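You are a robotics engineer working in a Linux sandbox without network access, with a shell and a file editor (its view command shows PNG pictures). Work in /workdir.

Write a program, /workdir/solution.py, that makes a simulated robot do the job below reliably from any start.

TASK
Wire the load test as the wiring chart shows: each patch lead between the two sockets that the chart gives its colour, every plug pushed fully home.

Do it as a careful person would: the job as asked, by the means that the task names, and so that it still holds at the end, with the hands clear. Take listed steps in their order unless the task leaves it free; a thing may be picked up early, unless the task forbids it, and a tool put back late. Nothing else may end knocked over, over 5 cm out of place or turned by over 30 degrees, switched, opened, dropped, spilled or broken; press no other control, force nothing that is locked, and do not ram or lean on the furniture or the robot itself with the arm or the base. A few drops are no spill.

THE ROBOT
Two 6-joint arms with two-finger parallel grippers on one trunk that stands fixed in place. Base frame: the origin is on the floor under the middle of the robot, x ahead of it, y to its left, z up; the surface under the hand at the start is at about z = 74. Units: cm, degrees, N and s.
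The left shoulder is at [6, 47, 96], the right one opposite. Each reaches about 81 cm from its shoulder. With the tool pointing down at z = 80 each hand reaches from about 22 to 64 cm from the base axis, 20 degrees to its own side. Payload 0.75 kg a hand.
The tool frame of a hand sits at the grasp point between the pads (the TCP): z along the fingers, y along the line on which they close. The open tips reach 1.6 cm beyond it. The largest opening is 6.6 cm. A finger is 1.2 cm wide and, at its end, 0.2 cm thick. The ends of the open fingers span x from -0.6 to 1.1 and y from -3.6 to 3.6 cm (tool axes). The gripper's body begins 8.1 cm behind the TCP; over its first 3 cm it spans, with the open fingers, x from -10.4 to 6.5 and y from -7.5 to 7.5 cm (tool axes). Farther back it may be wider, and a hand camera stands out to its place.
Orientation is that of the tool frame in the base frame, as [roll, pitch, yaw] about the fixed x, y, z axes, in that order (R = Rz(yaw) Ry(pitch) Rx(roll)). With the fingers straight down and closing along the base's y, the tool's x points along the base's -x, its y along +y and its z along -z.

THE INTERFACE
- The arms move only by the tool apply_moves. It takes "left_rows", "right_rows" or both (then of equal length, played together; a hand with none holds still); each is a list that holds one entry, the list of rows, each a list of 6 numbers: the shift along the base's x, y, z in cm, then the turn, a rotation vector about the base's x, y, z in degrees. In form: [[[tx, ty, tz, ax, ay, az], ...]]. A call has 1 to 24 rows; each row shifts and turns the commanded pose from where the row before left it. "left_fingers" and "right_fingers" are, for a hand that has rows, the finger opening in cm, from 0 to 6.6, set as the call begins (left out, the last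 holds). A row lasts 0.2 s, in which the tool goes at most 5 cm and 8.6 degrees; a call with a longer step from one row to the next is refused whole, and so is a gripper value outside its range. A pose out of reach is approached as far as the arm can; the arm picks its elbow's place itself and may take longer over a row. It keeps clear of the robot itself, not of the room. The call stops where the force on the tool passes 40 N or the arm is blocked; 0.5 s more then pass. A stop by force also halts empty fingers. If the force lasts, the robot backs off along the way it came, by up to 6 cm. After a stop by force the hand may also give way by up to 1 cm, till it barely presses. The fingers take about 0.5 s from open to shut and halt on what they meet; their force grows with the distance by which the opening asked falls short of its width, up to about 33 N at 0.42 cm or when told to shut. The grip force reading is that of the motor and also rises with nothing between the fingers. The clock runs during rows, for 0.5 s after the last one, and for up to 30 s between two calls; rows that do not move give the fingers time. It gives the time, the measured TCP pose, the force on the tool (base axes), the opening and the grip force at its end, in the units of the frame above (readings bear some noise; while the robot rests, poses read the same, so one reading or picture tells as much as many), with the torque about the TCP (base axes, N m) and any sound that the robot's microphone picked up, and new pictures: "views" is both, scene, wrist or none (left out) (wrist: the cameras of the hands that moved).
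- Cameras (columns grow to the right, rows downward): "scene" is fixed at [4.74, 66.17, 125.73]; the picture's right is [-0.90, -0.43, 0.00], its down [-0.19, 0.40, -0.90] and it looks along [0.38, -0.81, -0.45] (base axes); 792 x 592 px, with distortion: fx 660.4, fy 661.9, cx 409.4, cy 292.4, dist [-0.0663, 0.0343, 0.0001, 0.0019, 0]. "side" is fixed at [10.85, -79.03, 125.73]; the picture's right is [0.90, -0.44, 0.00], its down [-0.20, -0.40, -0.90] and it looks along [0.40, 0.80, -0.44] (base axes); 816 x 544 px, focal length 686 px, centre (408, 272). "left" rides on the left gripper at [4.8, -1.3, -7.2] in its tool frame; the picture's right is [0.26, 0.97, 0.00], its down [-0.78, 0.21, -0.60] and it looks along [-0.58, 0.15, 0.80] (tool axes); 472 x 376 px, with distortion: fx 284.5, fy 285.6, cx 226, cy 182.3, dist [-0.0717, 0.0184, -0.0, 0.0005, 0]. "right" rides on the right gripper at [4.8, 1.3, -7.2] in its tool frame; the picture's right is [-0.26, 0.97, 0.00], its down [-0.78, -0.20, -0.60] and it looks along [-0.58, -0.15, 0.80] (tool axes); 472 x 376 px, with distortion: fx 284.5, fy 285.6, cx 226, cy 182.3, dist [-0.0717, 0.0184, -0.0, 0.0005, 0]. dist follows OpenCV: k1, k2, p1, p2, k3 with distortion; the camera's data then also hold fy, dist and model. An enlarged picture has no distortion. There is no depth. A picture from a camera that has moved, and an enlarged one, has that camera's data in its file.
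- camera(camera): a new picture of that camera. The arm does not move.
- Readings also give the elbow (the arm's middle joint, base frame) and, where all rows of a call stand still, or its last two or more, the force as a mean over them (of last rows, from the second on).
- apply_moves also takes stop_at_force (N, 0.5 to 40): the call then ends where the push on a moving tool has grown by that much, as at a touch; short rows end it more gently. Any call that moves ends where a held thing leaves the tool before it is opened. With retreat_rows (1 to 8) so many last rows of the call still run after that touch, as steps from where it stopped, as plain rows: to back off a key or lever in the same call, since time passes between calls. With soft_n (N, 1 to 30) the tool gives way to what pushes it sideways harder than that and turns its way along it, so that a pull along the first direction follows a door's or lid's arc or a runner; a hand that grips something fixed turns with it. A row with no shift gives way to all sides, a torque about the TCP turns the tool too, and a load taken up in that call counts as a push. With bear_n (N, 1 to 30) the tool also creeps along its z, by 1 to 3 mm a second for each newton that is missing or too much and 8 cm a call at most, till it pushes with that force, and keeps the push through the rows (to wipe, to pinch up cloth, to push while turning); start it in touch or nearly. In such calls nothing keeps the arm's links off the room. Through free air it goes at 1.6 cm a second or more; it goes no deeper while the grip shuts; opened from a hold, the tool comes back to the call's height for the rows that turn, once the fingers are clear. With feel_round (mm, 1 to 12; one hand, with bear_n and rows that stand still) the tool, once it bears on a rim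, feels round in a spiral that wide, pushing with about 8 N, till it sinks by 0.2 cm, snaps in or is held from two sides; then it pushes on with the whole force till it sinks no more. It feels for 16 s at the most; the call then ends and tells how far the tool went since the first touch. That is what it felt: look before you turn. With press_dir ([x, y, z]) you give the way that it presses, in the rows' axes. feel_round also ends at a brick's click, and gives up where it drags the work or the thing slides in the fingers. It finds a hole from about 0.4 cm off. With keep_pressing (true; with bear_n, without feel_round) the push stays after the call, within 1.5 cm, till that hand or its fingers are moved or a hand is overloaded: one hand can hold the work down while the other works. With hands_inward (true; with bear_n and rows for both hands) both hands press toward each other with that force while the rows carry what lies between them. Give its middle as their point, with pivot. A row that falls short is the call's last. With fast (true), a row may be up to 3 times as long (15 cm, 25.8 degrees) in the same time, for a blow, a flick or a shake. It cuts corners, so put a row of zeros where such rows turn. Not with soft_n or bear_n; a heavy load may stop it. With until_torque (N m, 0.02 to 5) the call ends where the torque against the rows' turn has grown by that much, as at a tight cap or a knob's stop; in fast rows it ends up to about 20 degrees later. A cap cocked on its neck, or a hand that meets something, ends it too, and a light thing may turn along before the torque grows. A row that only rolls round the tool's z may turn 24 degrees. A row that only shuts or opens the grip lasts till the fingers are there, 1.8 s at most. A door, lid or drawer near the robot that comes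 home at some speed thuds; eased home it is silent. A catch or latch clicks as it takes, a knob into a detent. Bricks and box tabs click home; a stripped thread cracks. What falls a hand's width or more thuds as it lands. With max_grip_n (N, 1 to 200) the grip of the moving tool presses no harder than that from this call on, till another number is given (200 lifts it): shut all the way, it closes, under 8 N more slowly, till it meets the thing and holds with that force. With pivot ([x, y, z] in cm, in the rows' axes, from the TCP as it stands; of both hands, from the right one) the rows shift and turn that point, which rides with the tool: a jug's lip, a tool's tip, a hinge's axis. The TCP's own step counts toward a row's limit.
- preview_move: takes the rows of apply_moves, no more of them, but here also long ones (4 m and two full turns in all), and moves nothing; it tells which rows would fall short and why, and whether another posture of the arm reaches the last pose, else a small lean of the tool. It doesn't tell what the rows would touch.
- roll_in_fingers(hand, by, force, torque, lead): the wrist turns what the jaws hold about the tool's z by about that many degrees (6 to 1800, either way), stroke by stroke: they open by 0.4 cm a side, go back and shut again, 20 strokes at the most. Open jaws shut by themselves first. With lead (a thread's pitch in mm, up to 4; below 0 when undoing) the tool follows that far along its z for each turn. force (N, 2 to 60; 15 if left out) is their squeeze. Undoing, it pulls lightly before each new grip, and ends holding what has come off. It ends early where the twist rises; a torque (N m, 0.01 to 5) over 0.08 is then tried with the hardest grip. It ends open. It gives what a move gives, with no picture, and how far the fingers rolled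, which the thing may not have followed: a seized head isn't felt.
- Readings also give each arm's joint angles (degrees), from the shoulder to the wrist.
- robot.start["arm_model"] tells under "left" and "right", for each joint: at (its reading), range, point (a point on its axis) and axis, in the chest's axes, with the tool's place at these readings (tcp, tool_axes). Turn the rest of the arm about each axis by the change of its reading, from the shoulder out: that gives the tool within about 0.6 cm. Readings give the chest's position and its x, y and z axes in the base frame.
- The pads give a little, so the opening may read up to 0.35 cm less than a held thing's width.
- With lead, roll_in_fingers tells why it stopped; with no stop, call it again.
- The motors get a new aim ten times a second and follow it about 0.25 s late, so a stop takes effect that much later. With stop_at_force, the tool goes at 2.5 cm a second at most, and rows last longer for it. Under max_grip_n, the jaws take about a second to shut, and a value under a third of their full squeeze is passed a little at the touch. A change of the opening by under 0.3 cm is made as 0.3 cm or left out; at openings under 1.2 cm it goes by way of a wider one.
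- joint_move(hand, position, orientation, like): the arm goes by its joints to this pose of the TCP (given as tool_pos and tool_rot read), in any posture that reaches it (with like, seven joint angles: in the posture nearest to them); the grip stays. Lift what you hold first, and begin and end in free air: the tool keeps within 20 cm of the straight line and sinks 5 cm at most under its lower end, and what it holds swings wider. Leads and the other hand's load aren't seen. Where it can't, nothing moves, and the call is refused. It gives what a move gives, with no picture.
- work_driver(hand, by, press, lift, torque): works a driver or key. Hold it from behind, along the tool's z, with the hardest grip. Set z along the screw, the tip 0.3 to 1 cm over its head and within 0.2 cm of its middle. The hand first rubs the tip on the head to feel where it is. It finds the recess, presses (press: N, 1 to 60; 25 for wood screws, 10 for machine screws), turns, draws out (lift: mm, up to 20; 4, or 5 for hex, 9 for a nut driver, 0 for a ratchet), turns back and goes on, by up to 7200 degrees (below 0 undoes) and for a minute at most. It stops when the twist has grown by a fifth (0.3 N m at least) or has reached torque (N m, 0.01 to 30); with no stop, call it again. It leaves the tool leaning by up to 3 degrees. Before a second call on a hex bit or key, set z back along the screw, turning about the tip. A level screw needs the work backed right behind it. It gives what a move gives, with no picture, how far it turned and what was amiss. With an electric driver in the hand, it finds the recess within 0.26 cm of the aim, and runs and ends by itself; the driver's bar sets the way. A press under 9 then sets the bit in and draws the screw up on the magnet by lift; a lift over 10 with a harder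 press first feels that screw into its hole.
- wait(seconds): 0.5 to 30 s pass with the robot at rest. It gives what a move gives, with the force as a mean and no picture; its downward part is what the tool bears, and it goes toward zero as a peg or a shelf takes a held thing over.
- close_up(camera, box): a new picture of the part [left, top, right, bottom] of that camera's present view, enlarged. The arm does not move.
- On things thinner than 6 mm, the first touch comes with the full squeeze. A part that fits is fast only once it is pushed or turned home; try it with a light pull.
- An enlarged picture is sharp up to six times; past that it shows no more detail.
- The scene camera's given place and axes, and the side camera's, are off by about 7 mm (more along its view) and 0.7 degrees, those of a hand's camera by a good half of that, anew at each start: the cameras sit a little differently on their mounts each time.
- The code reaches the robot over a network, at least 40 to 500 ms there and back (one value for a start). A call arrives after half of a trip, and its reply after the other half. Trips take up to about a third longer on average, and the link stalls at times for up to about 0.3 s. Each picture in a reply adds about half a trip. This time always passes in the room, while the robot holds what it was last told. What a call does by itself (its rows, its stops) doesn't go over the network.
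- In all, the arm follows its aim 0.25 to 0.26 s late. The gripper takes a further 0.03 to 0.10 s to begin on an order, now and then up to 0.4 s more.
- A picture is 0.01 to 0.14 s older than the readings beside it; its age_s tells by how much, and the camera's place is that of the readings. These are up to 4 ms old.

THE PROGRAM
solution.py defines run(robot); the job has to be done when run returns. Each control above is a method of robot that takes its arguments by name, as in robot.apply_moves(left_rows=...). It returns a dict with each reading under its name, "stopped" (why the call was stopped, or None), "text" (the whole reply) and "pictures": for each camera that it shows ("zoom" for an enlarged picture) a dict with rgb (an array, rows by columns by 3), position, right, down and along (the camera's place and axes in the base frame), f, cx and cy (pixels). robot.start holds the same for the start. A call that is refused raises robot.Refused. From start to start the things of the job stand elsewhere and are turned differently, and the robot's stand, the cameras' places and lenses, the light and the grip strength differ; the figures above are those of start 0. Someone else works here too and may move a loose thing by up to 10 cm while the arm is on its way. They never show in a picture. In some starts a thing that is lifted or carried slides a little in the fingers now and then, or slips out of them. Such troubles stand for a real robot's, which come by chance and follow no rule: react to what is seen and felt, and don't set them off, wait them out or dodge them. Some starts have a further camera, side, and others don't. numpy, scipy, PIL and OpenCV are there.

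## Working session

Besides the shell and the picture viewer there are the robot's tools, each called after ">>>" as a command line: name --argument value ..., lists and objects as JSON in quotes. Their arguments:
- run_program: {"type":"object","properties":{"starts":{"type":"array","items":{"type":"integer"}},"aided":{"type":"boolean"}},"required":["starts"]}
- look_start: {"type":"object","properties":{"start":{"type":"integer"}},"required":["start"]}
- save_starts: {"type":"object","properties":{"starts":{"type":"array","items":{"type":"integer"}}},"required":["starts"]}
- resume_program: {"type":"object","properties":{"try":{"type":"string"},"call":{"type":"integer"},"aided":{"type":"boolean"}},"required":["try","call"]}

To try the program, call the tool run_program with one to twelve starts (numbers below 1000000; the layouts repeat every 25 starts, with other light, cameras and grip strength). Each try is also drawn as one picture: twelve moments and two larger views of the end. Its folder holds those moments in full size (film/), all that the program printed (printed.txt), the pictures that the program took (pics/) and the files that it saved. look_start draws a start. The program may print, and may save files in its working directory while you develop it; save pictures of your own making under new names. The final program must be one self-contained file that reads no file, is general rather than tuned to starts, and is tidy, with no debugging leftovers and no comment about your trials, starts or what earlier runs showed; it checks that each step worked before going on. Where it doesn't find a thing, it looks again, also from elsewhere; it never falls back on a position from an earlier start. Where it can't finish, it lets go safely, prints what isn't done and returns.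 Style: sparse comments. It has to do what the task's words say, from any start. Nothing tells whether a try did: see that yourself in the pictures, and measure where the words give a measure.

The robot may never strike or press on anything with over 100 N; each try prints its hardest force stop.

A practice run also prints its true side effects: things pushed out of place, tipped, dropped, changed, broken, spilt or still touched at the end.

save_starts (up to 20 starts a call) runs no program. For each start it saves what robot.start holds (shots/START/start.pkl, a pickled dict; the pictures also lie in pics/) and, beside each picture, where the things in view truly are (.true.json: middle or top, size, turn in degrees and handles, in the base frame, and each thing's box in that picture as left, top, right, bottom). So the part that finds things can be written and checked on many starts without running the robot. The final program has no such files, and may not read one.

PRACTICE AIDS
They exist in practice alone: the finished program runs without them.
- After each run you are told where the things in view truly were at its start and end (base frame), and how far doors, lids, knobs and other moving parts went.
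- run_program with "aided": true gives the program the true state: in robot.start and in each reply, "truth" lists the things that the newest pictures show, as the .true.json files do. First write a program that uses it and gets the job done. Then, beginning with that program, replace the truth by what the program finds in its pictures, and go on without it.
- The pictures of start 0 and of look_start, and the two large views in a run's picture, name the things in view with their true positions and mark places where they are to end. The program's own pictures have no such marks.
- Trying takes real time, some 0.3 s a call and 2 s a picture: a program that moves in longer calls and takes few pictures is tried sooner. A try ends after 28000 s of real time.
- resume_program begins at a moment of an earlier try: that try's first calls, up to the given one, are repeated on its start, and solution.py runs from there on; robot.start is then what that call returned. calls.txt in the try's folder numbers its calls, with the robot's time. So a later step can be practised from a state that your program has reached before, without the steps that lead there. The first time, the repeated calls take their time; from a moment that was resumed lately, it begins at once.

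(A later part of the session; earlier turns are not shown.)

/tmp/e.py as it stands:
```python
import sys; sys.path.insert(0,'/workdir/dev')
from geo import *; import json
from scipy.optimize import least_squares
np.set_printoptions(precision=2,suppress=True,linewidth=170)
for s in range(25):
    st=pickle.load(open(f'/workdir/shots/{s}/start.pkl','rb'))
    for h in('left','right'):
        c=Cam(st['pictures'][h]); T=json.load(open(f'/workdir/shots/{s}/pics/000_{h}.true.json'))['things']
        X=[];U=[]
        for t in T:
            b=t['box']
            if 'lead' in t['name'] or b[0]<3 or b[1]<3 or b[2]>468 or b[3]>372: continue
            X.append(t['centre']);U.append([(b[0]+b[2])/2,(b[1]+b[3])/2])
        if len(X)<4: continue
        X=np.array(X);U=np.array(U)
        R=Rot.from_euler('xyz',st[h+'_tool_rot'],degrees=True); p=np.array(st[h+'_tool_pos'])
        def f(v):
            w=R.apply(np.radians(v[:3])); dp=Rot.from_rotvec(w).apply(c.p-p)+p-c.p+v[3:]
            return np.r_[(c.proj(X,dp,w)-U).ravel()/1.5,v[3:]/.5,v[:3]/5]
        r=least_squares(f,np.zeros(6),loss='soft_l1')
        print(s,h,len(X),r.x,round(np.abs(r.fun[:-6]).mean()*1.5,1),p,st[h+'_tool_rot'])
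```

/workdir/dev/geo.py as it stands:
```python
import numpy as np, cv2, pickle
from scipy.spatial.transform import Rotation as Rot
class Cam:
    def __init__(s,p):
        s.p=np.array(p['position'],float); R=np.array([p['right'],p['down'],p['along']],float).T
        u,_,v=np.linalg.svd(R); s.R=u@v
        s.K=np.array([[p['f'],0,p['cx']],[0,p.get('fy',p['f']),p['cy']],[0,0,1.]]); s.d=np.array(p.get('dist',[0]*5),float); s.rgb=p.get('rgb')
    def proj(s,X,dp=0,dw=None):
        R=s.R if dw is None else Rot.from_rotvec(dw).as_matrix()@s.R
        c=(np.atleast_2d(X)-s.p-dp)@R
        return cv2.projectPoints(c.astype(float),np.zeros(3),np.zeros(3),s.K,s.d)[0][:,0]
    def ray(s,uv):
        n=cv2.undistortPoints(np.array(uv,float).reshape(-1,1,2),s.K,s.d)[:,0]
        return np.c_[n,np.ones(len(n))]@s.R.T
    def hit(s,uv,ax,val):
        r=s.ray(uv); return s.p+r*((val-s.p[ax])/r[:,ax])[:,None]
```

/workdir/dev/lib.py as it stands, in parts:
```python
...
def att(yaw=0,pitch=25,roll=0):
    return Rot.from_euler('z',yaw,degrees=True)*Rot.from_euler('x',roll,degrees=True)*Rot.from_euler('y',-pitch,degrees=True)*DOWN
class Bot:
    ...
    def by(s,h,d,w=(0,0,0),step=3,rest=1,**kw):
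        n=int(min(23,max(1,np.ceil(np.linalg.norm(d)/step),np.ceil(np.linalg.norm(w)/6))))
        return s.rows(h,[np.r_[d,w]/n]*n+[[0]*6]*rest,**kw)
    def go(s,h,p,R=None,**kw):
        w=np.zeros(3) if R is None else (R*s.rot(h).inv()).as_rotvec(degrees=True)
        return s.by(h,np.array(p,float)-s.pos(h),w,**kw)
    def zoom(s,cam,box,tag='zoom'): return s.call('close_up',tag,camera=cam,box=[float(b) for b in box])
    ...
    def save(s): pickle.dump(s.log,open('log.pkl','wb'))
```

```bash
cd /workdir; sed -i "s/b=t\['box'\]/b=t.get('box',[0,0,0,0])/" /tmp/e.py; python3 /tmp/e.py
```

```text
0 left 7 [ 1.11 -0.69  2.39  0.16  0.03  0.54] 1.4 [ 33.93   9.94 101.75] [178.9, -0.8, 179.8]
0 right 7 [ 1.4  -3.31 -2.73 -0.08 -0.11  0.04] 1.2 [ 35.05 -22.71 107.19] [-179.3, -1.0, -179.9]
1 left 8 [ 2.74 -0.26  0.19  0.15 -0.33 -0.25] 1.2 [ 31.23  16.76 109.87] [179.1, -0.8, 179.9]
1 right 8 [ 0.02 -0.96  1.62 -0.11 -0.3  -0.64] 1.1 [ 32.14 -14.72 105.42] [-179.2, -0.7, -179.8]
2 left 6 [-0.06 -6.1   4.18  0.26  0.04 -0.66] 0.8 [33.49 11.04 98.45] [179.0, -0.8, 179.8]
2 right 8 [-0.71 -2.73 -0.64 -0.    0.05  0.08] 0.3 [ 30.31 -18.31 107.7 ] [-179.1, -0.8, -179.8]
3 right 5 [ 1.99 -2.35 -1.26  0.35 -0.69 -0.75] 1.3 [ 27.94  -7.33 105.66] [-179.0, -0.6, -179.7]
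4 left 5 [ 0.45 -4.68 -4.3   0.32 -0.34 -0.47] 0.8 [ 33.14  12.38 105.38] [179.0, -0.8, 179.8]
4 right 7 [ 0.07 -0.75 -0.67  0.12  0.24 -0.96] 0.6 [ 35.53 -21.96 102.69] [-179.3, -0.9, -179.8]
5 left 6 [ 4.87 -0.44 -1.93 -0.06 -0.19  1.08] 1.0 [ 34.38   8.23 101.66] [178.9, -0.8, 179.7]
5 right 5 [-1.18 -1.32  2.15  0.13  0.07 -0.35] 1.1 [ 36.13 -20.91 102.08] [-179.2, -0.9, -179.8]
6 left 6 [ 3.49  1.41 -0.1  -0.04 -0.22  0.05] 0.8 [ 36.2   20.85 105.28] [179.3, -0.9, 179.8]
6 right 6 [-1.02  0.72  4.31  0.1  -0.23 -0.23] 1.4 [ 34.2   -8.48 103.91] [-178.9, -0.8, -179.6]
7 left 7 [ 0.04  0.38  0.63  0.19  0.7  -0.62] 0.9 [ 34.25   8.8  103.67] [178.9, -0.8, 179.8]
7 right 7 [-2.68 -2.49  0.62 -0.24 -1.17  0.45] 0.9 [ 29.45 -19.66 109.06] [-179.2, -0.6, -179.8]
8 left 6 [ 2.79  0.49 -1.51  0.02 -0.36 -0.21] 2.5 [ 33.49  11.36 101.79] [179.0, -0.8, 179.9]
8 right 6 [-2.52  0.63  1.26  0.21 -1.79 -0.34] 2.1 [ 32.31 -14.18 100.52] [-179.1, -0.8, -179.6]
9 left 7 [ 3.59 -0.69 -1.8  -0.19  0.47 -0.16] 2.1 [33.65 10.75 98.33] [178.9, -0.8, 179.8]
9 right 7 [-0.92 -2.53 -2.74  0.11 -0.17 -0.02] 1.2 [ 31.67 -15.69 105.47] [-179.1, -0.8, -179.7]
10 left 7 [ 0.35 -0.83  0.71  0.16  0.49 -0.91] 2.6 [33.99  9.46 98.39] [179.0, -0.8, 179.7]
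10 right 10 [-9.85  6.72 -0.02 -0.16  0.44  0.41] 1.3 [ 30.15 -18.7  110.05] [-179.1, -0.4, -179.9]
11 left 6 [ 1.14  0.06 -1.71  0.28 -0.03 -0.23] 1.4 [ 28.71   3.22 103.78] [178.9, -0.7, 179.7]
12 left 6 [-1.59  1.32  3.04 -0.08  0.09  0.11] 1.0 [ 26.93  10.62 107.31] [179.0, -0.7, 179.8]
12 right 7 [ 1.52 -3.1   0.19  0.06  0.03 -0.96] 1.0 [ 31.04 -17.   108.81] [-179.1, -0.7, -179.8]
13 left 7 [-0.33 -5.68 -1.12  0.04 -0.08  0.6 ] 0.5 [ 32.94  12.85 105.2 ] [179.0, -0.8, 179.9]
13 right 8 [ 2.72 -3.12 -5.21  0.08 -0.47 -1.01] 0.8 [ 31.63 -15.72 106.71] [-179.0, -0.8, -179.7]
14 left 8 [ 0.33  1.25 -1.01  0.09  0.31 -0.35] 2.1 [ 32.84  13.04 103.21] [179.1, -0.8, 179.7]
14 right 7 [ 1.2  -1.64 -1.17  0.02 -0.07 -0.09] 1.0 [ 30.52 -17.89 108.7 ] [-179.1, -0.7, -179.8]
15 left 7 [ 2.31 -2.27  1.28  0.15 -0.12  0.22] 1.5 [33.9   9.82 98.41] [179.0, -0.8, 179.8]
15 right 7 [ 3.11 -6.38 -1.44  0.31  0.03 -0.8 ] 0.3 [ 31.54 -15.87 106.36] [-179.1, -0.9, -179.7]
16 left 7 [ 4.8   2.34 -1.93  0.06  0.05 -0.1 ] 0.5 [ 28.2    6.64 104.68] [178.8, -0.6, 179.8]
16 right 7 [-1.23  0.48  2.31 -0.04 -0.26  0.41] 0.6 [ 31.26 -16.53 106.35] [-179.0, -0.8, -179.8]
17 left 8 [ 0.16 -0.09 -0.31  0.08 -0.43 -0.19] 0.5 [ 33.88   9.92 101.34] [178.9, -0.7, 179.7]
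18 left 6 [-0.92 -1.49  4.19  0.18 -0.08 -0.46] 0.5 [ 31.37  16.44 105.94] [179.1, -0.7, 179.8]
18 right 8 [-1.68 -0.83  4.74  0.21  0.24 -0.6 ] 2.3 [ 27.69  -8.19 106.23] [-179.0, -0.5, -179.7]
19 left 6 [-3.9  -2.1  -2.3   0.24 -0.33 -0.49] 1.0 [ 35.12   3.62 102.19] [178.9, -0.8, 179.7]
20 right 7 [-2.03  2.14  0.04 -0.23 -0.02  0.7 ] 1.3 [ 27.54  -8.69 105.92] [-179.0, -0.5, -179.8]
21 left 7 [-2.64 -3.57  0.16  0.17 -0.18 -0.08] 0.9 [ 33.38  11.75 101.63] [179.0, -0.8, 179.8]
21 right 5 [-2.75  1.09  2.96 -0.14  0.02 -0.  ] 1.2 [ 35.4  -22.26 104.86] [-179.3, -0.8, -179.8]
22 left 7 [-1.77  1.08 -3.6   0.09 -0.19 -0.55] 0.7 [ 32.45  14.13 105.13] [179.1, -0.7, 179.7]
22 right 8 [ 0.16  1.9  -0.22 -0.05 -0.15 -0.14] 0.8 [ 31.54 -16.04 107.33] [-179.0, -0.8, -179.7]
23 left 8 [ 1.15 -1.35 -4.49 -0.02 -0.03 -0.08] 1.1 [ 33.63  10.82 104.14] [178.9, -0.8, 179.7]
23 right 7 [ 3.17  0.54 -1.63  0.16 -0.06 -0.05] 0.5 [ 25.89 -12.82 108.13] [-179.1, -0.5, -179.8]
24 right 7 [ 0.44 -4.26 -1.82  0.19 -0.4  -0.36] 0.6 [ 34.22  -8.32 101.5 ] [-179.0, -0.8, -179.8]
```

```bash
cd /workdir; cat > solution.py <<'E'
import sys; sys.path.insert(0,'/workdir/dev')
from lib import *
from geo import Cam
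def run(robot):
    b=Bot(robot); t0=time.time(); print('begin',time.strftime('%T'))
    try:
        b.go('right',[25,-50,108],att(0,0))
        for h,s in(('left',1),('right',-1)):
            b.go(h,[29,5*s,103],att(0,25),views='wrist',rest=2,tag='A')
            c=Cam(b.last['pictures'][h])
            for y in(22,0,-22):
                u,v=c.proj([51.6,y,78])[0]; u=np.clip(u,100,372); v=np.clip(v,80,296); b.zoom(h,[u-100,v-80,u+100,v+80],tag='Az')
            b.go(h,[29,22*s,100],att(0,25),views='wrist',rest=2,tag='B')
            b.go(h,[38,20*s,88],att(0,25),views='wrist',rest=2,tag='C')
            b.go(h,[38,6*s,88],att(0,25),views='wrist',rest=2,tag='D')
            b.go(h,[30,10*s,98],att(0,-5),views='wrist',rest=2,tag='T')
            b.go(h,[30,10*s,84],att(0,25),views='wrist',rest=2,tag='F',fingers=2.8)
            b.by(h,[0,0,0],views='wrist',rest=3,tag='F',fingers=1.05)
            b.go(h,[25,50*s,108],att(0,0),fingers=6.6)
    finally: b.save(); print('end',time.strftime('%T'))
E
```

```text
(no output)
```

>>> run_program --starts '[1,2,3,4,5,6]' --aided true

```text
start 1: the program ran to its end; ended at 48 s after 23 calls; force stops 0; side effects: none; picture: runs/013_start1/film.png
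truly, at the start (base frame, cm): yellow patch lead middle [28.3, 24.6, 74.3]; yellow patch plug middle [39.5, 25.5, 74.6], turned -98.0 degrees; yellow patch plug middle [38.8, 20.7, 74.6], turned -98.0 degrees; red patch lead middle [33.2, 8.8, 74.4]; red patch plug middle [41.9, 15.7, 74.6], turned -67.0 degrees; red patch plug middle [44.1, 11.4, 74.6], turned -63.0 degrees; green patch lead middle [30.1, 8.3, 74.5]; green patch plug middle [41.4, 6.3, 74.6], turned -111.0 degrees; green patch plug middle [38.3, 0.8, 74.6], turned -124.0 degrees; black patch lead middle [35.7, -6.7, 74.3]; black patch plug middle [46.7, -4.9, 74.6], turned -93.0 degrees; black patch plug middle [46.4, -9.6, 74.6], turned -93.0 degrees; blue patch lead middle [32.0, -24.7, 74.3]; blue patch plug middle [42.2, -20.0, 74.6], turned -78.0 degrees; blue patch plug middle [43.2, -24.7, 74.6], turned -78.0 degrees; mains adapter box middle [39.1, -32.5, 76.0], turned -6.0 degrees
truly, at the end (base frame, cm): yellow patch lead middle [28.3, 24.6, 74.3]; yellow patch plug middle [39.5, 25.5, 74.6], turned -98.0 degrees; yellow patch plug middle [38.8, 20.7, 74.6], turned -98.0 degrees; red patch lead middle [33.2, 8.8, 74.4]; red patch plug middle [41.9, 15.7, 74.6], turned -67.0 degrees; red patch plug middle [44.1, 11.4, 74.6], turned -63.0 degrees; green patch lead middle [30.1, 8.3, 74.5]; green patch plug middle [41.4, 6.3, 74.6], turned -111.0 degrees; green patch plug middle [38.3, 0.8, 74.6], turned -124.0 degrees; black patch lead middle [35.7, -6.7, 74.3]; black patch plug middle [46.7, -4.9, 74.6], turned -93.0 degrees; black patch plug middle [46.4, -9.6, 74.6], turned -93.0 degrees; blue patch lead middle [32.0, -24.7, 74.3]; blue patch plug middle [42.2, -20.0, 74.6],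 turned -78.0 degrees; blue patch plug middle [43.2, -24.7, 74.6], turned -78.0 degrees; long thumb nut middle [34.1, 55.6, 79.6], turned -90.0 degrees
truly, parts that move: shipping carton left bottom flap turns from 90 (shut) to 0 (open) degrees: 0 at the start, 0 to 0 on the way, 0 at the end
begin 07:39:25
1  right [ 25.  -49.8 108.6] [179.4, 0.1, -179.9] F [4.6, 0.4, 2.5] w 6.6 0.1 None t 3.5 real 2.8 
2 A left [ 29.12   5.1  102.89] [179.8, 25.1, 179.5] F [-1.43, 3.81, -0.59] w 6.6 0.0 None t 5.7 real 3.0 
3 Az close_up real 1.3
4 Az close_up real 0.8
5 Az close_up real 0.7
6 B left [ 28.7   21.84 100.39] [-179.7, 24.8, -179.8] F [1.76, -3.98, 0.83] w 6.6 0.1 None t 9.1 real 3.0 
7 C left [37.62 20.57 87.89] [-179.7, 24.8, 179.7] F [-3.14, 3.14, 0.89] w 6.6 0.1 None t 11.6 real 2.5 
8 D left [38.22  6.11 87.61] [179.5, 25.3, 179.8] F [-2.96, 5.26, 0.64] w 6.6 0.1 None t 13.8 real 2.4 
9 T left [30.02  9.47 97.04] [178.7, -5.6, -179.4] F [0.11, -0.91, -3.01] w 6.6 0.0 None t 16.3 real 2.4 
10 F left [30.37 10.3  85.61] [-178.4, 26.0, -179.5] F [0.74, -0.22, 1.69] w 2.81 0.1 None t 18.7 real 2.5 
11 F left [30.33 10.31 85.56] [-178.4, 25.9, -179.6] F [-0.19, 0.75, 1.64] w 0.99 0.1 None t 20.6 real 2.0 
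12  left [ 24.95  49.01 107.68] [-179.1, -0.2, -179.9] F [-1.7, -1.9, -3.4] w 6.6 0.1 None t 24.8 real 2.7 
13 A right [ 29.11  -5.7  102.29] [-178.8, 25.0, -179.4] F [-1.64, -5.88, -1.99] w 6.6 0.1 None t 29.1 real 4.2 
14 Az close_up real 0.9
15 Az close_up real 0.8
16 Az close_up real 1.2
17 B right [ 29.09 -21.4  100.25] [179.6, 25.1, 179.8] F [1.65, 4.54, 0.85] w 6.6 0.2 None t 32.6 real 2.5 
18 C right [ 37.39 -20.3   87.87] [-179.8, 24.8, -179.8] F [-2.91, -3.58, 0.82] w 6.6 0.1 None t 35.1 real 2.4 
19 D right [38.34 -6.41 88.  ] [-180.0, 25.4, 179.7] F [-2.93, -5.5, 0.79] w 6.6 0.1 None t 37.3 real 2.8 
20 T right [29.82 -9.49 97.  ] [-178.9, -5.6, 179.7] F [0.28, 1.51, -2.69] w 6.6 0.1 None t 39.8 real 2.5 
21 F right [ 30.53 -10.38  85.46] [178.2, 25.8, 179.9] F [0.5, 0.22, 2.09] w 2.81 0.0 None t 42.2 real 2.3 
22 F right [ 30.47 -10.38  85.38] [178.2, 25.8, 179.6] F [0.7, 0.45, 2.44] w 0.99 0.0 None t 44.1 real 2.1 
23  right [ 24.66 -49.33 107.92] [179.2, -0.6, -179.7] F [-2.4, 1.7, -3.9] w 6.58 0.1 None t 48.3 real 2.4 
end 07:40:15

start 2: the program ran to its end; ended at 47 s after 23 calls; force stops 0; side effects: none; picture: runs/013_start2/film.png
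truly, at the start (base frame, cm): yellow patch lead middle [33.3, 24.7, 74.3]; yellow patch plug middle [43.7, 20.6, 74.6], turned -124.0 degrees; yellow patch plug middle [41.0, 16.6, 74.6], turned -124.0 degrees; red patch lead middle [35.8, 3.0, 74.3]; red patch plug middle [45.0, 9.4, 74.6], turned -68.0 degrees; red patch plug middle [46.8, 5.0, 74.6], turned -68.0 degrees; green patch lead middle [31.3, -5.3, 74.3]; green patch plug middle [41.5, -0.8, 74.6], turned -78.0 degrees; green patch plug middle [42.5, -5.5, 74.6], turned -78.0 degrees; black patch lead middle [36.0, -18.1, 74.3]; black patch plug middle [44.2, -10.6, 74.6], turned -63.0 degrees; black patch plug middle [46.6, -14.7, 74.6], turned -59.0 degrees; blue patch lead middle [32.3, -21.9, 74.4]; blue patch plug middle [43.3, -19.5, 74.6], turned -83.0 degrees; blue patch plug middle [43.2, -23.6, 74.6], turned -89.0 degrees; burnt power module middle [34.1, 39.0, 74.9], turned -84.0 degrees
truly, at the end (base frame, cm): yellow patch lead middle [33.3, 24.7, 74.3]; yellow patch plug middle [43.7, 20.6, 74.6], turned -124.0 degrees; yellow patch plug middle [41.0, 16.6, 74.6], turned -124.0 degrees; red patch lead middle [35.8, 3.0, 74.3]; red patch plug middle [45.0, 9.4, 74.6], turned -68.0 degrees; red patch plug middle [46.8, 5.0, 74.6], turned -68.0 degrees; green patch lead middle [31.3, -5.3, 74.3]; green patch plug middle [41.5, -0.8, 74.6], turned -78.0 degrees; green patch plug middle [42.5, -5.5, 74.6], turned -78.0 degrees; black patch lead middle [36.0, -18.1, 74.3]; black patch plug middle [44.2, -10.6, 74.6], turned -63.0 degrees; black patch plug middle [46.6, -14.7, 74.6], turned -59.0 degrees; blue patch lead middle [32.3, -21.9, 74.4]; blue patch plug middle [43.3, -19.5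, 74.6], turned -83.0 degrees; blue patch plug middle [43.2, -23.6, 74.6], turned -89.0 degrees; long thumb nut middle [34.1, 50.6, 79.6], turned -90.0 degrees
truly, parts that move: shipping carton left bottom flap turns from 90 (shut) to 0 (open) degrees: 0 at the start, 0 to 0 on the way, 0 at the end
begin 07:39:25
1  right [ 25.06 -49.89 108.44] [179.2, 0.2, 179.9] F [4.3, 0.7, 3.0] w 6.59 0.1 None t 3.1 real 2.6 
2 A left [ 29.12   5.2  102.36] [178.7, 25.1, 179.1] F [-0.36, 1.39, -2.2] w 6.59 0.1 None t 5.2 real 2.9 
3 Az close_up real 1.5
4 Az close_up real 0.8
5 Az close_up real 0.7
6 B left [ 28.89  21.64 100.84] [-179.0, 25.2, -179.3] F [1.73, -4.59, 0.83] w 6.59 0.0 None t 8.6 real 2.5 
7 C left [37.56 20.45 88.04] [-179.8, 24.9, 179.4] F [-2.94, 3.7, 0.52] w 6.59 0.0 None t 10.9 real 2.6 
8 D left [38.42  6.29 87.87] [179.7, 24.9, 179.9] F [-2.92, 5.32, 0.53] w 6.59 0.2 None t 13.1 real 2.4 
9 T left [29.93  9.58 97.07] [178.9, -5.3, -179.1] F [0.24, -1.17, -2.76] w 6.59 0.1 None t 15.3 real 2.0 
10 F left [30.31  9.95 85.42] [-178.6, 25.9, 179.6] F [0.44, -0.3, 2.39] w 2.8 0.1 None t 17.7 real 2.4 
11 F left [30.29 10.02 85.34] [-178.7, 25.9, 179.6] F [0.37, 0.31, 2.1] w 0.99 0.1 None t 19.5 real 2.3 
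12  left [ 24.67  49.52 107.91] [-179.4, -0.6, -179.9] F [-2.9, -2.3, -3.1] w 6.59 0.1 None t 23.7 real 2.8 
13 A right [ 29.01  -5.38 102.48] [-178.4, 24.6, -179.3] F [-1.81, -6.43, -2.14] w 6.59 0.0 None t 28.1 real 4.0 
14 Az close_up real 1.0
15 Az close_up real 1.1
16 Az close_up real 1.0
17 B right [ 28.87 -21.53 100.19] [179.7, 25.5, 179.9] F [1.42, 4.65, 0.97] w 6.59 0.1 None t 31.4 real 2.6 
18 C right [ 37.42 -20.42  88.06] [179.9, 24.6, -179.7] F [-3.81, -3.9, 0.49] w 6.59 0.0 None t 33.8 real 2.4 
19 D right [38.6  -6.3  87.82] [-179.8, 25.3, 179.4] F [-3.2, -5.88, 0.85] w 6.59 0.1 None t 36.0 real 2.1 
20 T right [29.82 -9.53 97.16] [-179.0, -5.3, 179.7] F [-0.12, 1.0, -3.0] w 6.59 0.1 None t 38.4 real 2.8 
21 F right [ 30.41 -10.15  85.49] [178.5, 25.7, 179.9] F [0.89, 0.78, 1.96] w 2.8 0.1 None t 40.8 real 2.5 
22 F right [ 30.36 -10.06  85.45] [178.3, 25.7, 179.9] F [0.34, 0.86, 2.26] w 0.99 0.0 None t 42.6 real 2.0 
23  right [ 24.8  -49.81 107.8 ] [179.4, -0.8, -179.8] F [-2.2, 1.1, -3.2] w 6.59 0.0 None t 46.8 real 2.9 
end 07:40:15

start 3: the program ran to its end; ended at 48 s after 23 calls; force stops 0; side effects: none; picture: runs/013_start3/film.png
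truly, at the start (base frame, cm): yellow patch lead middle [28.9, 30.0, 74.3]; yellow patch plug middle [39.4, 33.6, 74.6], turned -84.0 degrees; yellow patch plug middle [40.0, 28.9, 74.6], turned -84.0 degrees; red patch lead middle [28.5, 19.2, 74.3]; red patch plug middle [39.4, 21.6, 74.6], turned -90.0 degrees; red patch plug middle [39.4, 16.8, 74.6], turned -90.0 degrees; green patch lead middle [38.4, 4.1, 74.4]; green patch plug middle [46.3, 11.8, 74.6], turned -58.0 degrees; green patch plug middle [48.9, 7.8, 74.6], turned -58.0 degrees; black patch lead middle [27.1, 5.0, 74.3]; black patch plug middle [38.0, 2.2, 74.6], turned -117.0 degrees; black patch plug middle [35.8, -2.1, 74.6], turned -117.0 degrees; blue patch lead middle [33.5, -19.7, 74.3]; blue patch plug middle [42.7, -13.3, 74.6], turned -68.0 degrees; blue patch plug middle [44.5, -17.7, 74.6], turned -68.0 degrees; burnt power module middle [34.1, 49.0, 74.9], turned -84.0 degrees
truly, at the end (base frame, cm): yellow patch lead middle [28.9, 30.0, 74.3]; yellow patch plug middle [39.4, 33.6, 74.6], turned -84.0 degrees; yellow patch plug middle [40.0, 28.9, 74.6], turned -84.0 degrees; red patch lead middle [28.5, 19.2, 74.3]; red patch plug middle [39.4, 21.6, 74.6], turned -90.0 degrees; red patch plug middle [39.4, 16.8, 74.6], turned -90.0 degrees; green patch lead middle [38.4, 4.1, 74.4]; green patch plug middle [46.3, 11.8, 74.6], turned -58.0 degrees; green patch plug middle [48.9, 7.8, 74.6], turned -58.0 degrees; black patch lead middle [27.1, 5.0, 74.3]; black patch plug middle [38.0, 2.2, 74.6], turned -117.0 degrees; black patch plug middle [35.8, -2.1, 74.6], turned -117.0 degrees; blue patch lead middle [33.5, -19.7, 74.3]; blue patch plug middle [42.7, -13.3, 74.6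], turned -68.0 degrees; blue patch plug middle [44.5, -17.7, 74.6], turned -68.0 degrees; long thumb nut middle [34.1, 60.6, 79.6], turned -90.0 degrees
truly, parts that move: shipping carton left bottom flap turns from 90 (shut) to 0 (open) degrees: 0 at the start, 0 to 0 on the way, 0 at the end
begin 07:39:49
1  right [ 24.91 -49.79 108.54] [178.8, -0.1, 180.0] F [2.1, 1.0, 0.8] w 6.6 0.2 None t 3.9 real 2.1 
2 A left [ 29.     5.13 102.69] [178.8, 25.4, 179.1] F [-2.3, 6.92, -2.52] w 6.6 0.1 None t 7.2 real 3.0 
3 Az close_up real 1.3
4 Az close_up real 0.6
5 Az close_up real 0.7
6 B left [ 28.87  21.83 100.35] [-179.5, 25.3, -179.7] F [1.77, -4.91, 1.23] w 6.6 0.2 None t 10.4 real 2.2 
7 C left [37.59 20.46 87.98] [-179.8, 24.5, 180.0] F [-3.82, 4.16, 0.48] w 6.6 0.1 None t 12.8 real 2.1 
8 D left [38.35  6.22 87.68] [179.6, 25.0, 179.8] F [-3.42, 6.16, 0.66] w 6.6 0.0 None t 14.9 real 2.4 
9 T left [29.9   9.45 97.13] [178.7, -5.4, -179.1] F [-0.64, -0.22, -3.39] w 6.6 0.1 None t 17.3 real 2.2 
10 F left [30.51 10.05 85.6 ] [-178.3, 26.0, 180.0] F [1.06, -0.73, 2.33] w 2.8 0.0 None t 19.7 real 2.3 
11 F left [30.49 10.1  85.52] [-178.4, 26.0, 180.0] F [0.79, -0.95, 2.42] w 1.0 0.2 None t 21.5 real 2.3 
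12  left [ 24.52  49.55 107.82] [-179.2, -0.5, 179.9] F [-2.2, -1.4, -3.7] w 6.6 0.0 None t 25.7 real 2.9 
13 A right [ 29.2   -5.54 102.78] [-178.5, 24.9, -179.2] F [-1.81, -6.48, -1.97] w 6.6 0.0 None t 29.9 real 4.2 
14 Az close_up real 0.7
15 Az close_up real 0.7
16 Az close_up real 0.8
17 B right [ 28.84 -21.53 100.14] [179.8, 25.4, -179.9] F [1.86, 5.2, 0.7] w 6.6 0.0 None t 33.1 real 2.2 
18 C right [ 37.55 -20.49  88.05] [180.0, 24.7, 179.9] F [-3.45, -3.46, 0.79] w 6.6 0.1 None t 35.5 real 2.0 
19 D right [38.57 -6.33 87.67] [-179.9, 25.2, 179.8] F [-2.85, -5.49, 0.86] w 6.6 0.0 None t 37.6 real 1.9 
20 T right [29.66 -9.29 97.27] [-178.9, -5.4, 179.4] F [-0.25, 1.33, -3.01] w 6.6 0.1 None t 40.0 real 2.3 
21 F right [ 30.4  -10.44  85.42] [178.4, 25.8, -180.0] F [0.82, 0.25, 2.1] w 2.8 0.1 None t 42.4 real 2.0 
22 F right [ 30.37 -10.46  85.37] [178.6, 25.8, -180.0] F [0.0, -1.43, 1.71] w 1.0 0.1 None t 44.2 real 1.7 
23  right [ 24.68 -49.36 107.82] [179.1, -0.3, -179.6] F [-3.0, 1.6, -3.0] w 6.6 0.0 None t 48.3 real 2.9 
end 07:40:35

start 4: the program ran to its end; ended at 49 s after 23 calls; force stops 0; side effects: none; picture: runs/013_start4/film.png
truly, at the start (base frame, cm): yellow patch lead middle [30.3, 24.8, 74.3]; yellow patch plug middle [41.5, 24.0, 74.6], turned -107.0 degrees; yellow patch plug middle [40.1, 19.4, 74.6], turned -107.0 degrees; red patch lead middle [35.7, 6.1, 74.3]; red patch plug middle [46.6, 8.3, 74.6], turned -91.0 degrees; red patch plug middle [46.5, 3.5, 74.6], turned -91.0 degrees; green patch lead middle [39.6, -10.2, 74.3]; green patch plug middle [49.0, -11.4, 74.6], turned -88.0 degrees; green patch plug middle [49.2, -16.2, 74.6], turned -88.0 degrees; black patch lead middle [28.0, -17.9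, 74.3]; black patch plug middle [37.0, -11.1, 74.6], turned -65.0 degrees; black patch plug middle [39.0, -15.5, 74.6], turned -65.0 degrees; blue patch lead middle [31.8, -24.7, 74.3]; blue patch plug middle [42.7, -22.0, 74.6], turned -89.0 degrees; blue patch plug middle [42.8, -26.8, 74.6], turned -89.0 degrees; mains adapter box middle [39.1, -37.5, 76.0], turned -6.0 degrees
truly, at the end (base frame, cm): yellow patch lead middle [30.3, 24.8, 74.3]; yellow patch plug middle [41.5, 24.0, 74.6], turned -107.0 degrees; yellow patch plug middle [40.1, 19.4, 74.6], turned -107.0 degrees; red patch lead middle [35.7, 6.1, 74.3]; red patch plug middle [46.6, 8.3, 74.6], turned -91.0 degrees; red patch plug middle [46.5, 3.5, 74.6], turned -91.0 degrees; green patch lead middle [39.6, -10.2, 74.3]; green patch plug middle [49.0, -11.4, 74.6], turned -88.0 degrees; green patch plug middle [49.2, -16.2, 74.6], turned -88.0 degrees; black patch lead middle [28.0, -17.9, 74.3]; black patch plug middle [37.0, -11.1, 74.6], turned -65.0 degrees; black patch plug middle [39.0, -15.5, 74.6], turned -65.0 degrees; blue patch lead middle [31.8, -24.7, 74.3]; blue patch plug middle [42.7, -22.0, 74.6], turned -89.0 degrees; blue patch plug middle [42.8, -26.8, 74.6], turned -89.0 degrees; long thumb nut middle [34.1, 50.6, 79.6], turned -90.0 degrees
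truly, parts that move: shipping carton left bottom flap turns from 90 (shut) to 0 (open) degrees: 0 at the start, 0 to 0 on the way, 0 at the end
begin 07:39:25
1  right [ 24.97 -49.89 108.43] [179.2, 0.4, 179.9] F [3.7, 0.4, 0.5] w 6.6 0.1 None t 3.2 real 1.9 
2 A left [ 28.93   5.02 103.57] [-179.7, 25.7, 179.6] F [0.77, -1.27, 2.78] w 6.6 0.1 None t 5.3 real 2.7 
3 Az close_up real 1.4
4 Az close_up real 0.9
5 Az close_up real 0.8
6 B left [28.91 21.97 99.68] [179.4, 24.7, 179.8] F [1.65, -4.67, 0.75] w 6.6 0.1 None t 9.1 real 2.5 
7 C left [37.6  20.37 87.92] [179.9, 24.5, 179.9] F [-3.68, 4.25, 0.33] w 6.6 0.1 None t 11.4 real 2.6 
8 D left [38.62  6.26 87.76] [-180.0, 25.1, -179.9] F [-3.29, 6.18, 0.37] w 6.6 0.0 None t 13.8 real 2.6 
9 T left [29.52  9.51 97.21] [178.7, -5.3, -179.4] F [-0.72, -0.31, -3.24] w 6.6 0.1 None t 16.3 real 2.2 
10 F left [30.71 10.11 85.65] [-178.4, 25.9, 179.7] F [1.26, -0.79, 2.41] w 2.81 0.1 None t 18.8 real 2.4 
11 F left [30.68 10.14 85.6 ] [-178.3, 25.9, 179.9] F [0.98, -0.88, 2.37] w 1.0 0.1 None t 20.8 real 2.5 
12  left [ 24.49  49.73 107.74] [-179.3, -0.7, 179.9] F [-1.9, -2.0, -4.5] w 6.6 0.0 None t 25.1 real 2.7 
13 A right [ 29.21  -5.28 102.43] [-178.2, 24.7, -179.3] F [-1.46, -6.45, -2.16] w 6.6 0.1 None t 29.5 real 4.1 
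14 Az close_up real 1.1
15 Az close_up real 1.2
16 Az close_up real 1.1
17 B right [ 28.68 -21.64 100.3 ] [179.6, 25.4, 179.7] F [1.99, 4.5, 0.74] w 6.6 0.1 None t 33.3 real 2.4 
18 C right [ 37.8  -20.35  88.06] [179.9, 24.7, -179.5] F [-3.19, -3.59, 0.98] w 6.6 0.2 None t 35.8 real 2.7 
19 D right [38.27 -6.32 87.59] [-179.8, 24.8, 179.6] F [-3.11, -5.63, 0.59] w 6.6 0.0 None t 38.1 real 2.9 
20 T right [29.85 -9.61 97.38] [-178.8, -5.3, 179.6] F [-0.39, 0.71, -2.59] w 6.6 0.1 None t 40.5 real 2.2 
21 F right [ 30.22 -10.09  85.45] [178.3, 25.7, -179.8] F [0.66, 0.86, 2.39] w 2.81 0.0 None t 43.0 real 2.3 
22 F right [ 30.2  -10.16  85.28] [178.7, 25.8, -179.8] F [0.64, -0.46, 1.34] w 1.0 0.1 None t 44.9 real 2.4 
23  right [ 24.83 -49.57 107.95] [179.0, -0.4, -180.0] F [-2.2, 1.6, -3.6] w 6.56 0.1 None t 49.2 real 3.0 
end 07:40:16

start 5: the program ran to its end; ended at 46 s after 23 calls; force stops 0; side effects: none; picture: runs/013_start5/film.png
truly, at the start (base frame, cm): yellow patch lead middle [29.1, 14.7, 74.3]; yellow patch plug middle [38.0, 21.4, 74.6], turned -66.0 degrees; yellow patch plug middle [40.0, 17.1, 74.6], turned -66.0 degrees; red patch lead middle [35.5, 8.6, 74.3]; red patch plug middle [46.5, 10.5, 74.6], turned -93.0 degrees; red patch plug middle [46.2, 5.7, 74.6], turned -93.0 degrees; green patch lead middle [26.8, -0.4, 74.3]; green patch plug middle [37.9, -0.4, 74.6], turned -102.0 degrees; green patch plug middle [37.0, -5.2, 74.6], turned -104.0 degrees; black patch lead middle [37.0, -4.7, 74.3]; black patch plug middle [48.2, -4.0, 74.6], turned -99.0 degrees; black patch plug middle [47.4, -8.7, 74.6], turned -99.0 degrees; blue patch lead middle [31.5, -22.6, 74.3]; blue patch plug middle [41.7, -18.0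, 74.6], turned -78.0 degrees; blue patch plug middle [42.7, -22.7, 74.6], turned -78.0 degrees; mains adapter box middle [39.1, -37.5, 76.0], turned -6.0 degrees
truly, at the end (base frame, cm): yellow patch lead middle [29.1, 14.7, 74.3]; yellow patch plug middle [38.0, 21.4, 74.6], turned -66.0 degrees; yellow patch plug middle [40.0, 17.1, 74.6], turned -66.0 degrees; red patch lead middle [35.5, 8.6, 74.3]; red patch plug middle [46.5, 10.5, 74.6], turned -93.0 degrees; red patch plug middle [46.2, 5.7, 74.6], turned -93.0 degrees; green patch lead middle [26.8, -0.4, 74.3]; green patch plug middle [37.9, -0.4, 74.6], turned -102.0 degrees; green patch plug middle [37.0, -5.2, 74.6], turned -104.0 degrees; black patch lead middle [37.0, -4.7, 74.3]; black patch plug middle [48.2, -4.0, 74.6], turned -99.0 degrees; black patch plug middle [47.4, -8.7, 74.6], turned -99.0 degrees; blue patch lead middle [31.5, -22.6, 74.3]; blue patch plug middle [41.7, -18.0, 74.6], turned -78.0 degrees; blue patch plug middle [42.7, -22.7, 74.6], turned -78.0 degrees; long thumb nut middle [34.1, 50.6, 79.6], turned -90.0 degrees
truly, parts that move: shipping carton left bottom flap turns from 90 (shut) to 0 (open) degrees: 0 at the start, 0 to 0 on the way, 0 at the end
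begin 07:39:25
1  right [ 25.46 -49.59 108.63] [179.5, 0.4, 179.9] F [4.7, 1.6, 3.7] w 6.6 0.0 None t 3.1 real 2.6 
2 A left [ 29.06   4.91 102.48] [179.2, 25.1, 179.1] F [2.91, -8.05, 2.1] w 6.6 0.0 None t 5.2 real 3.0 
3 Az close_up real 1.4
4 Az close_up real 0.9
5 Az close_up real 0.7
6 B left [ 28.51  21.81 100.94] [-179.1, 25.4, -179.6] F [1.84, -4.76, 1.12] w 6.6 0.0 None t 8.3 real 2.6 
7 C left [37.74 20.65 87.8 ] [179.7, 24.5, 179.9] F [-3.25, 4.21, 0.5] w 6.6 0.1 None t 10.7 real 2.4 
8 D left [38.64  6.43 87.93] [179.6, 25.1, -179.9] F [-3.47, 6.24, 0.33] w 6.6 0.0 None t 12.8 real 2.5 
9 T left [29.75  9.45 96.99] [178.9, -5.5, -179.5] F [-0.84, 0.03, -3.26] w 6.6 0.0 None t 15.1 real 2.2 
10 F left [30.34 10.03 85.59] [-178.0, 26.0, -180.0] F [1.26, -1.04, 1.9] w 2.81 0.1 None t 17.5 real 2.7 
11 F left [30.32 10.03 85.54] [-178.0, 26.0, -180.0] F [0.46, -0.64, 2.42] w 0.99 0.1 None t 19.2 real 2.2 
12  left [ 24.75  49.25 107.75] [-179.5, -0.6, -179.8] F [-2.4, -1.4, -4.4] w 6.55 0.0 None t 23.4 real 2.4 
13 A right [ 28.93  -5.45 102.33] [-178.4, 25.1, -179.2] F [-2.01, -6.71, -2.47] w 6.6 0.0 None t 27.6 real 4.4 
14 Az close_up real 1.1
15 Az close_up real 0.8
16 Az close_up real 0.8
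17 B right [ 28.58 -21.5  100.32] [179.5, 25.1, 179.9] F [1.68, 4.96, 1.38] w 6.6 0.1 None t 30.9 real 2.6 
18 C right [ 37.64 -20.83  88.08] [179.7, 24.3, 179.8] F [-4.01, -4.11, 0.19] w 6.6 0.0 None t 33.2 real 2.2 
19 D right [38.28 -6.28 87.47] [-179.5, 25.2, -179.8] F [-3.13, -6.75, 0.48] w 6.6 0.1 None t 35.4 real 2.2 
20 T right [30.04 -9.39 97.18] [-178.8, -5.5, 179.2] F [-0.83, -0.05, -3.35] w 6.6 0.1 None t 37.8 real 2.6 
21 F right [ 30.44 -10.1   85.88] [178.3, 26.0, -179.8] F [0.93, 1.05, 2.31] w 2.81 0.0 None t 40.1 real 2.3 
22 F right [ 30.37 -10.19  85.71] [178.8, 26.0, -179.8] F [0.53, -0.76, 1.93] w 0.99 0.1 None t 41.9 real 1.9 
23  right [ 24.52 -49.24 107.64] [179.0, -0.6, -179.9] F [-2.9, 1.6, -4.7] w 6.6 0.0 None t 46.0 real 2.9 
end 07:40:15

start 6: the program ran to its end; ended at 49 s after 23 calls; force stops 0; side effects: none; picture: runs/013_start6/film.png
truly, at the start (base frame, cm): yellow patch lead middle [32.0, 26.7, 74.4]; yellow patch plug middle [42.3, 30.8, 74.6], turned -81.0 degrees; yellow patch plug middle [43.2, 26.5, 74.6], turned -82.0 degrees; red patch lead middle [29.5, 21.6, 74.4]; red patch plug middle [40.5, 19.9, 74.6], turned -109.0 degrees; red patch plug middle [39.1, 16.4, 74.6], turned -105.0 degrees; green patch lead middle [26.7, 3.4, 74.3]; green patch plug middle [35.9, 9.7, 74.6], turned -69.0 degrees; green patch plug middle [37.8, 5.1, 74.6], turned -69.0 degrees; black patch lead middle [35.1, 8.8, 74.2]; black patch plug middle [46.2, 10.2, 74.6], turned -95.0 degrees; black patch plug middle [45.8, 5.4, 74.6], turned -95.0 degrees; blue patch lead middle [27.3, -9.8, 74.3]; blue patch plug middle [38.5, -10.3, 74.6], turned -105.0 degrees; blue patch plug middle [37.3, -15.0, 74.6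], turned -105.0 degrees; mains adapter box middle [39.1, -27.5, 76.0], turned -6.0 degrees
truly, at the end (base frame, cm): yellow patch lead middle [32.0, 26.7, 74.4]; yellow patch plug middle [42.3, 30.8, 74.6], turned -81.0 degrees; yellow patch plug middle [43.2, 26.5, 74.6], turned -82.0 degrees; red patch lead middle [29.5, 21.6, 74.4]; red patch plug middle [40.5, 19.9, 74.6], turned -109.0 degrees; red patch plug middle [39.1, 16.4, 74.6], turned -105.0 degrees; green patch lead middle [26.7, 3.4, 74.3]; green patch plug middle [35.9, 9.7, 74.6], turned -69.0 degrees; green patch plug middle [37.8, 5.1, 74.6], turned -69.0 degrees; black patch lead middle [35.1, 8.8, 74.2]; black patch plug middle [46.2, 10.2, 74.6], turned -95.0 degrees; black patch plug middle [45.8, 5.4, 74.6], turned -95.0 degrees; blue patch lead middle [27.3, -9.8, 74.3]; blue patch plug middle [38.5, -10.3, 74.6], turned -105.0 degrees; blue patch plug middle [37.3, -15.0, 74.6], turned -105.0 degrees; long thumb nut middle [34.1, 60.6, 79.6], turned -90.0 degrees
truly, parts that move: shipping carton left bottom flap turns from 90 (shut) to 0 (open) degrees: 0 at the start, 0 to 0 on the way, 0 at the end
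begin 07:39:50
1  right [ 25.18 -49.96 108.57] [179.0, 0.2, 179.8] F [2.1, 1.9, 1.6] w 6.59 0.0 None t 3.9 real 2.1 
2 A left [ 28.83   5.4  102.86] [179.4, 25.0, 179.1] F [-2.41, 7.04, -2.41] w 6.59 0.0 None t 6.2 real 2.4 
3 Az close_up real 1.5
4 Az close_up real 1.0
5 Az close_up real 0.7
6 B left [ 29.09  21.35 100.07] [-179.8, 25.2, -179.7] F [1.93, -5.01, 0.73] w 6.59 0.1 None t 9.6 real 2.1 
7 C left [37.42 20.52 88.13] [-179.9, 24.8, 179.8] F [-3.45, 3.88, 0.72] w 6.59 0.0 None t 12.0 real 2.2 
8 D left [38.47  6.24 87.75] [179.9, 25.1, 179.9] F [-3.32, 5.8, 0.27] w 6.59 0.0 None t 14.2 real 2.5 
9 T left [29.98  9.72 97.24] [178.4, -5.4, -179.0] F [-0.27, -0.25, -3.31] w 6.59 0.0 None t 16.7 real 2.3 
10 F left [30.31 10.01 85.38] [-178.2, 25.7, 179.6] F [1.06, -1.24, 2.06] w 2.79 0.1 None t 19.1 real 2.1 
11 F left [30.32 10.12 85.25] [-178.5, 25.9, 179.6] F [0.48, 0.2, 2.28] w 1.01 0.0 None t 20.9 real 2.0 
12  left [ 24.73  49.37 107.79] [-179.3, -0.7, -179.7] F [-2.5, -1.3, -3.4] w 6.57 0.1 None t 25.1 real 2.4 
13 A right [ 28.91  -5.3  102.47] [-178.5, 24.9, -179.3] F [-2.01, -6.56, -2.51] w 6.59 0.0 None t 29.5 real 3.7 
14 Az close_up real 0.7
15 Az close_up real 0.7
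16 Az close_up real 0.7
17 B right [ 28.94 -21.56 100.41] [179.8, 25.2, 179.9] F [1.76, 4.5, 1.0] w 6.59 0.0 None t 32.9 real 2.2 
18 C right [ 37.39 -20.64  88.01] [179.9, 24.9, -179.7] F [-3.77, -3.6, 0.29] w 6.59 0.1 None t 35.3 real 2.0 
19 D right [38.38 -6.03 87.67] [-179.7, 25.0, -180.0] F [-3.24, -5.81, 0.0] w 6.59 0.1 None t 37.6 real 1.8 
20 T right [29.84 -9.81 97.05] [-178.9, -5.5, 179.3] F [-0.65, -0.1, -3.4] w 6.59 0.1 None t 40.0 real 2.3 
21 F right [30.42 -9.97 85.51] [178.6, 25.8, -179.8] F [0.95, 1.08, 2.19] w 2.79 0.1 None t 42.4 real 1.9 
22 F right [30.4  -9.95 85.47] [178.5, 25.8, -179.8] F [0.56, 0.91, 2.61] w 1.01 0.1 None t 44.2 real 1.7 
23  right [ 24.62 -49.53 107.95] [179.1, -0.6, -179.9] F [-2.9, 1.1, -4.2] w 6.59 0.0 None t 48.4 real 3.6 
end 07:40:35
```

```bash
cd /workdir; grep -H -E "^(begin|end)" runs/01[3-9]*/printed.txt
```

```text
runs/013_start1/printed.txt:begin 07:39:25
runs/013_start1/printed.txt:end 07:40:15
runs/013_start2/printed.txt:begin 07:39:25
runs/013_start2/printed.txt:end 07:40:15
runs/013_start3/printed.txt:begin 07:39:49
runs/013_start3/printed.txt:end 07:40:35
runs/013_start4/printed.txt:begin 07:39:25
runs/013_start4/printed.txt:end 07:40:16
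runs/013_start5/printed.txt:begin 07:39:25
runs/013_start5/printed.txt:end 07:40:15
runs/013_start6/printed.txt:begin 07:39:50
runs/013_start6/printed.txt:end 07:40:35
```

```bash
cd /workdir; ls runs/013_start2/pics/*.png | tr '\n' ' '; python3 dev/mont.py v/a.png 4 472x376 $(ls runs/013_start2/pics/*.png | grep -v 000_ | head -12)
```

```text
runs/013_start2/pics/000_left.png runs/013_start2/pics/000_right.png runs/013_start2/pics/000_scene.png runs/013_start2/pics/000_side.png runs/013_start2/pics/002_left.png runs/013_start2/pics/004_zoom.png runs/013_start2/pics/005_zoom.png runs/013_start2/pics/006_zoom.png runs/013_start2/pics/007_left.png runs/013_start2/pics/008_left.png runs/013_start2/pics/010_left.png runs/013_start2/pics/011_left.png runs/013_start2/pics/012_left.png runs/013_start2/pics/014_left.png runs/013_start2/pics/017_right.png runs/013_start2/pics/018_zoom.png runs/013_start2/pics/019_zoom.png runs/013_start2/pics/020_zoom.png runs/013_start2/pics/022_right.png runs/013_start2/pics/023_right.png runs/013_start2/pics/024_right.png runs/013_start2/pics/026_right.png runs/013_start2/pics/027_right.png runs/013_start2/pics/028_right.png 
```

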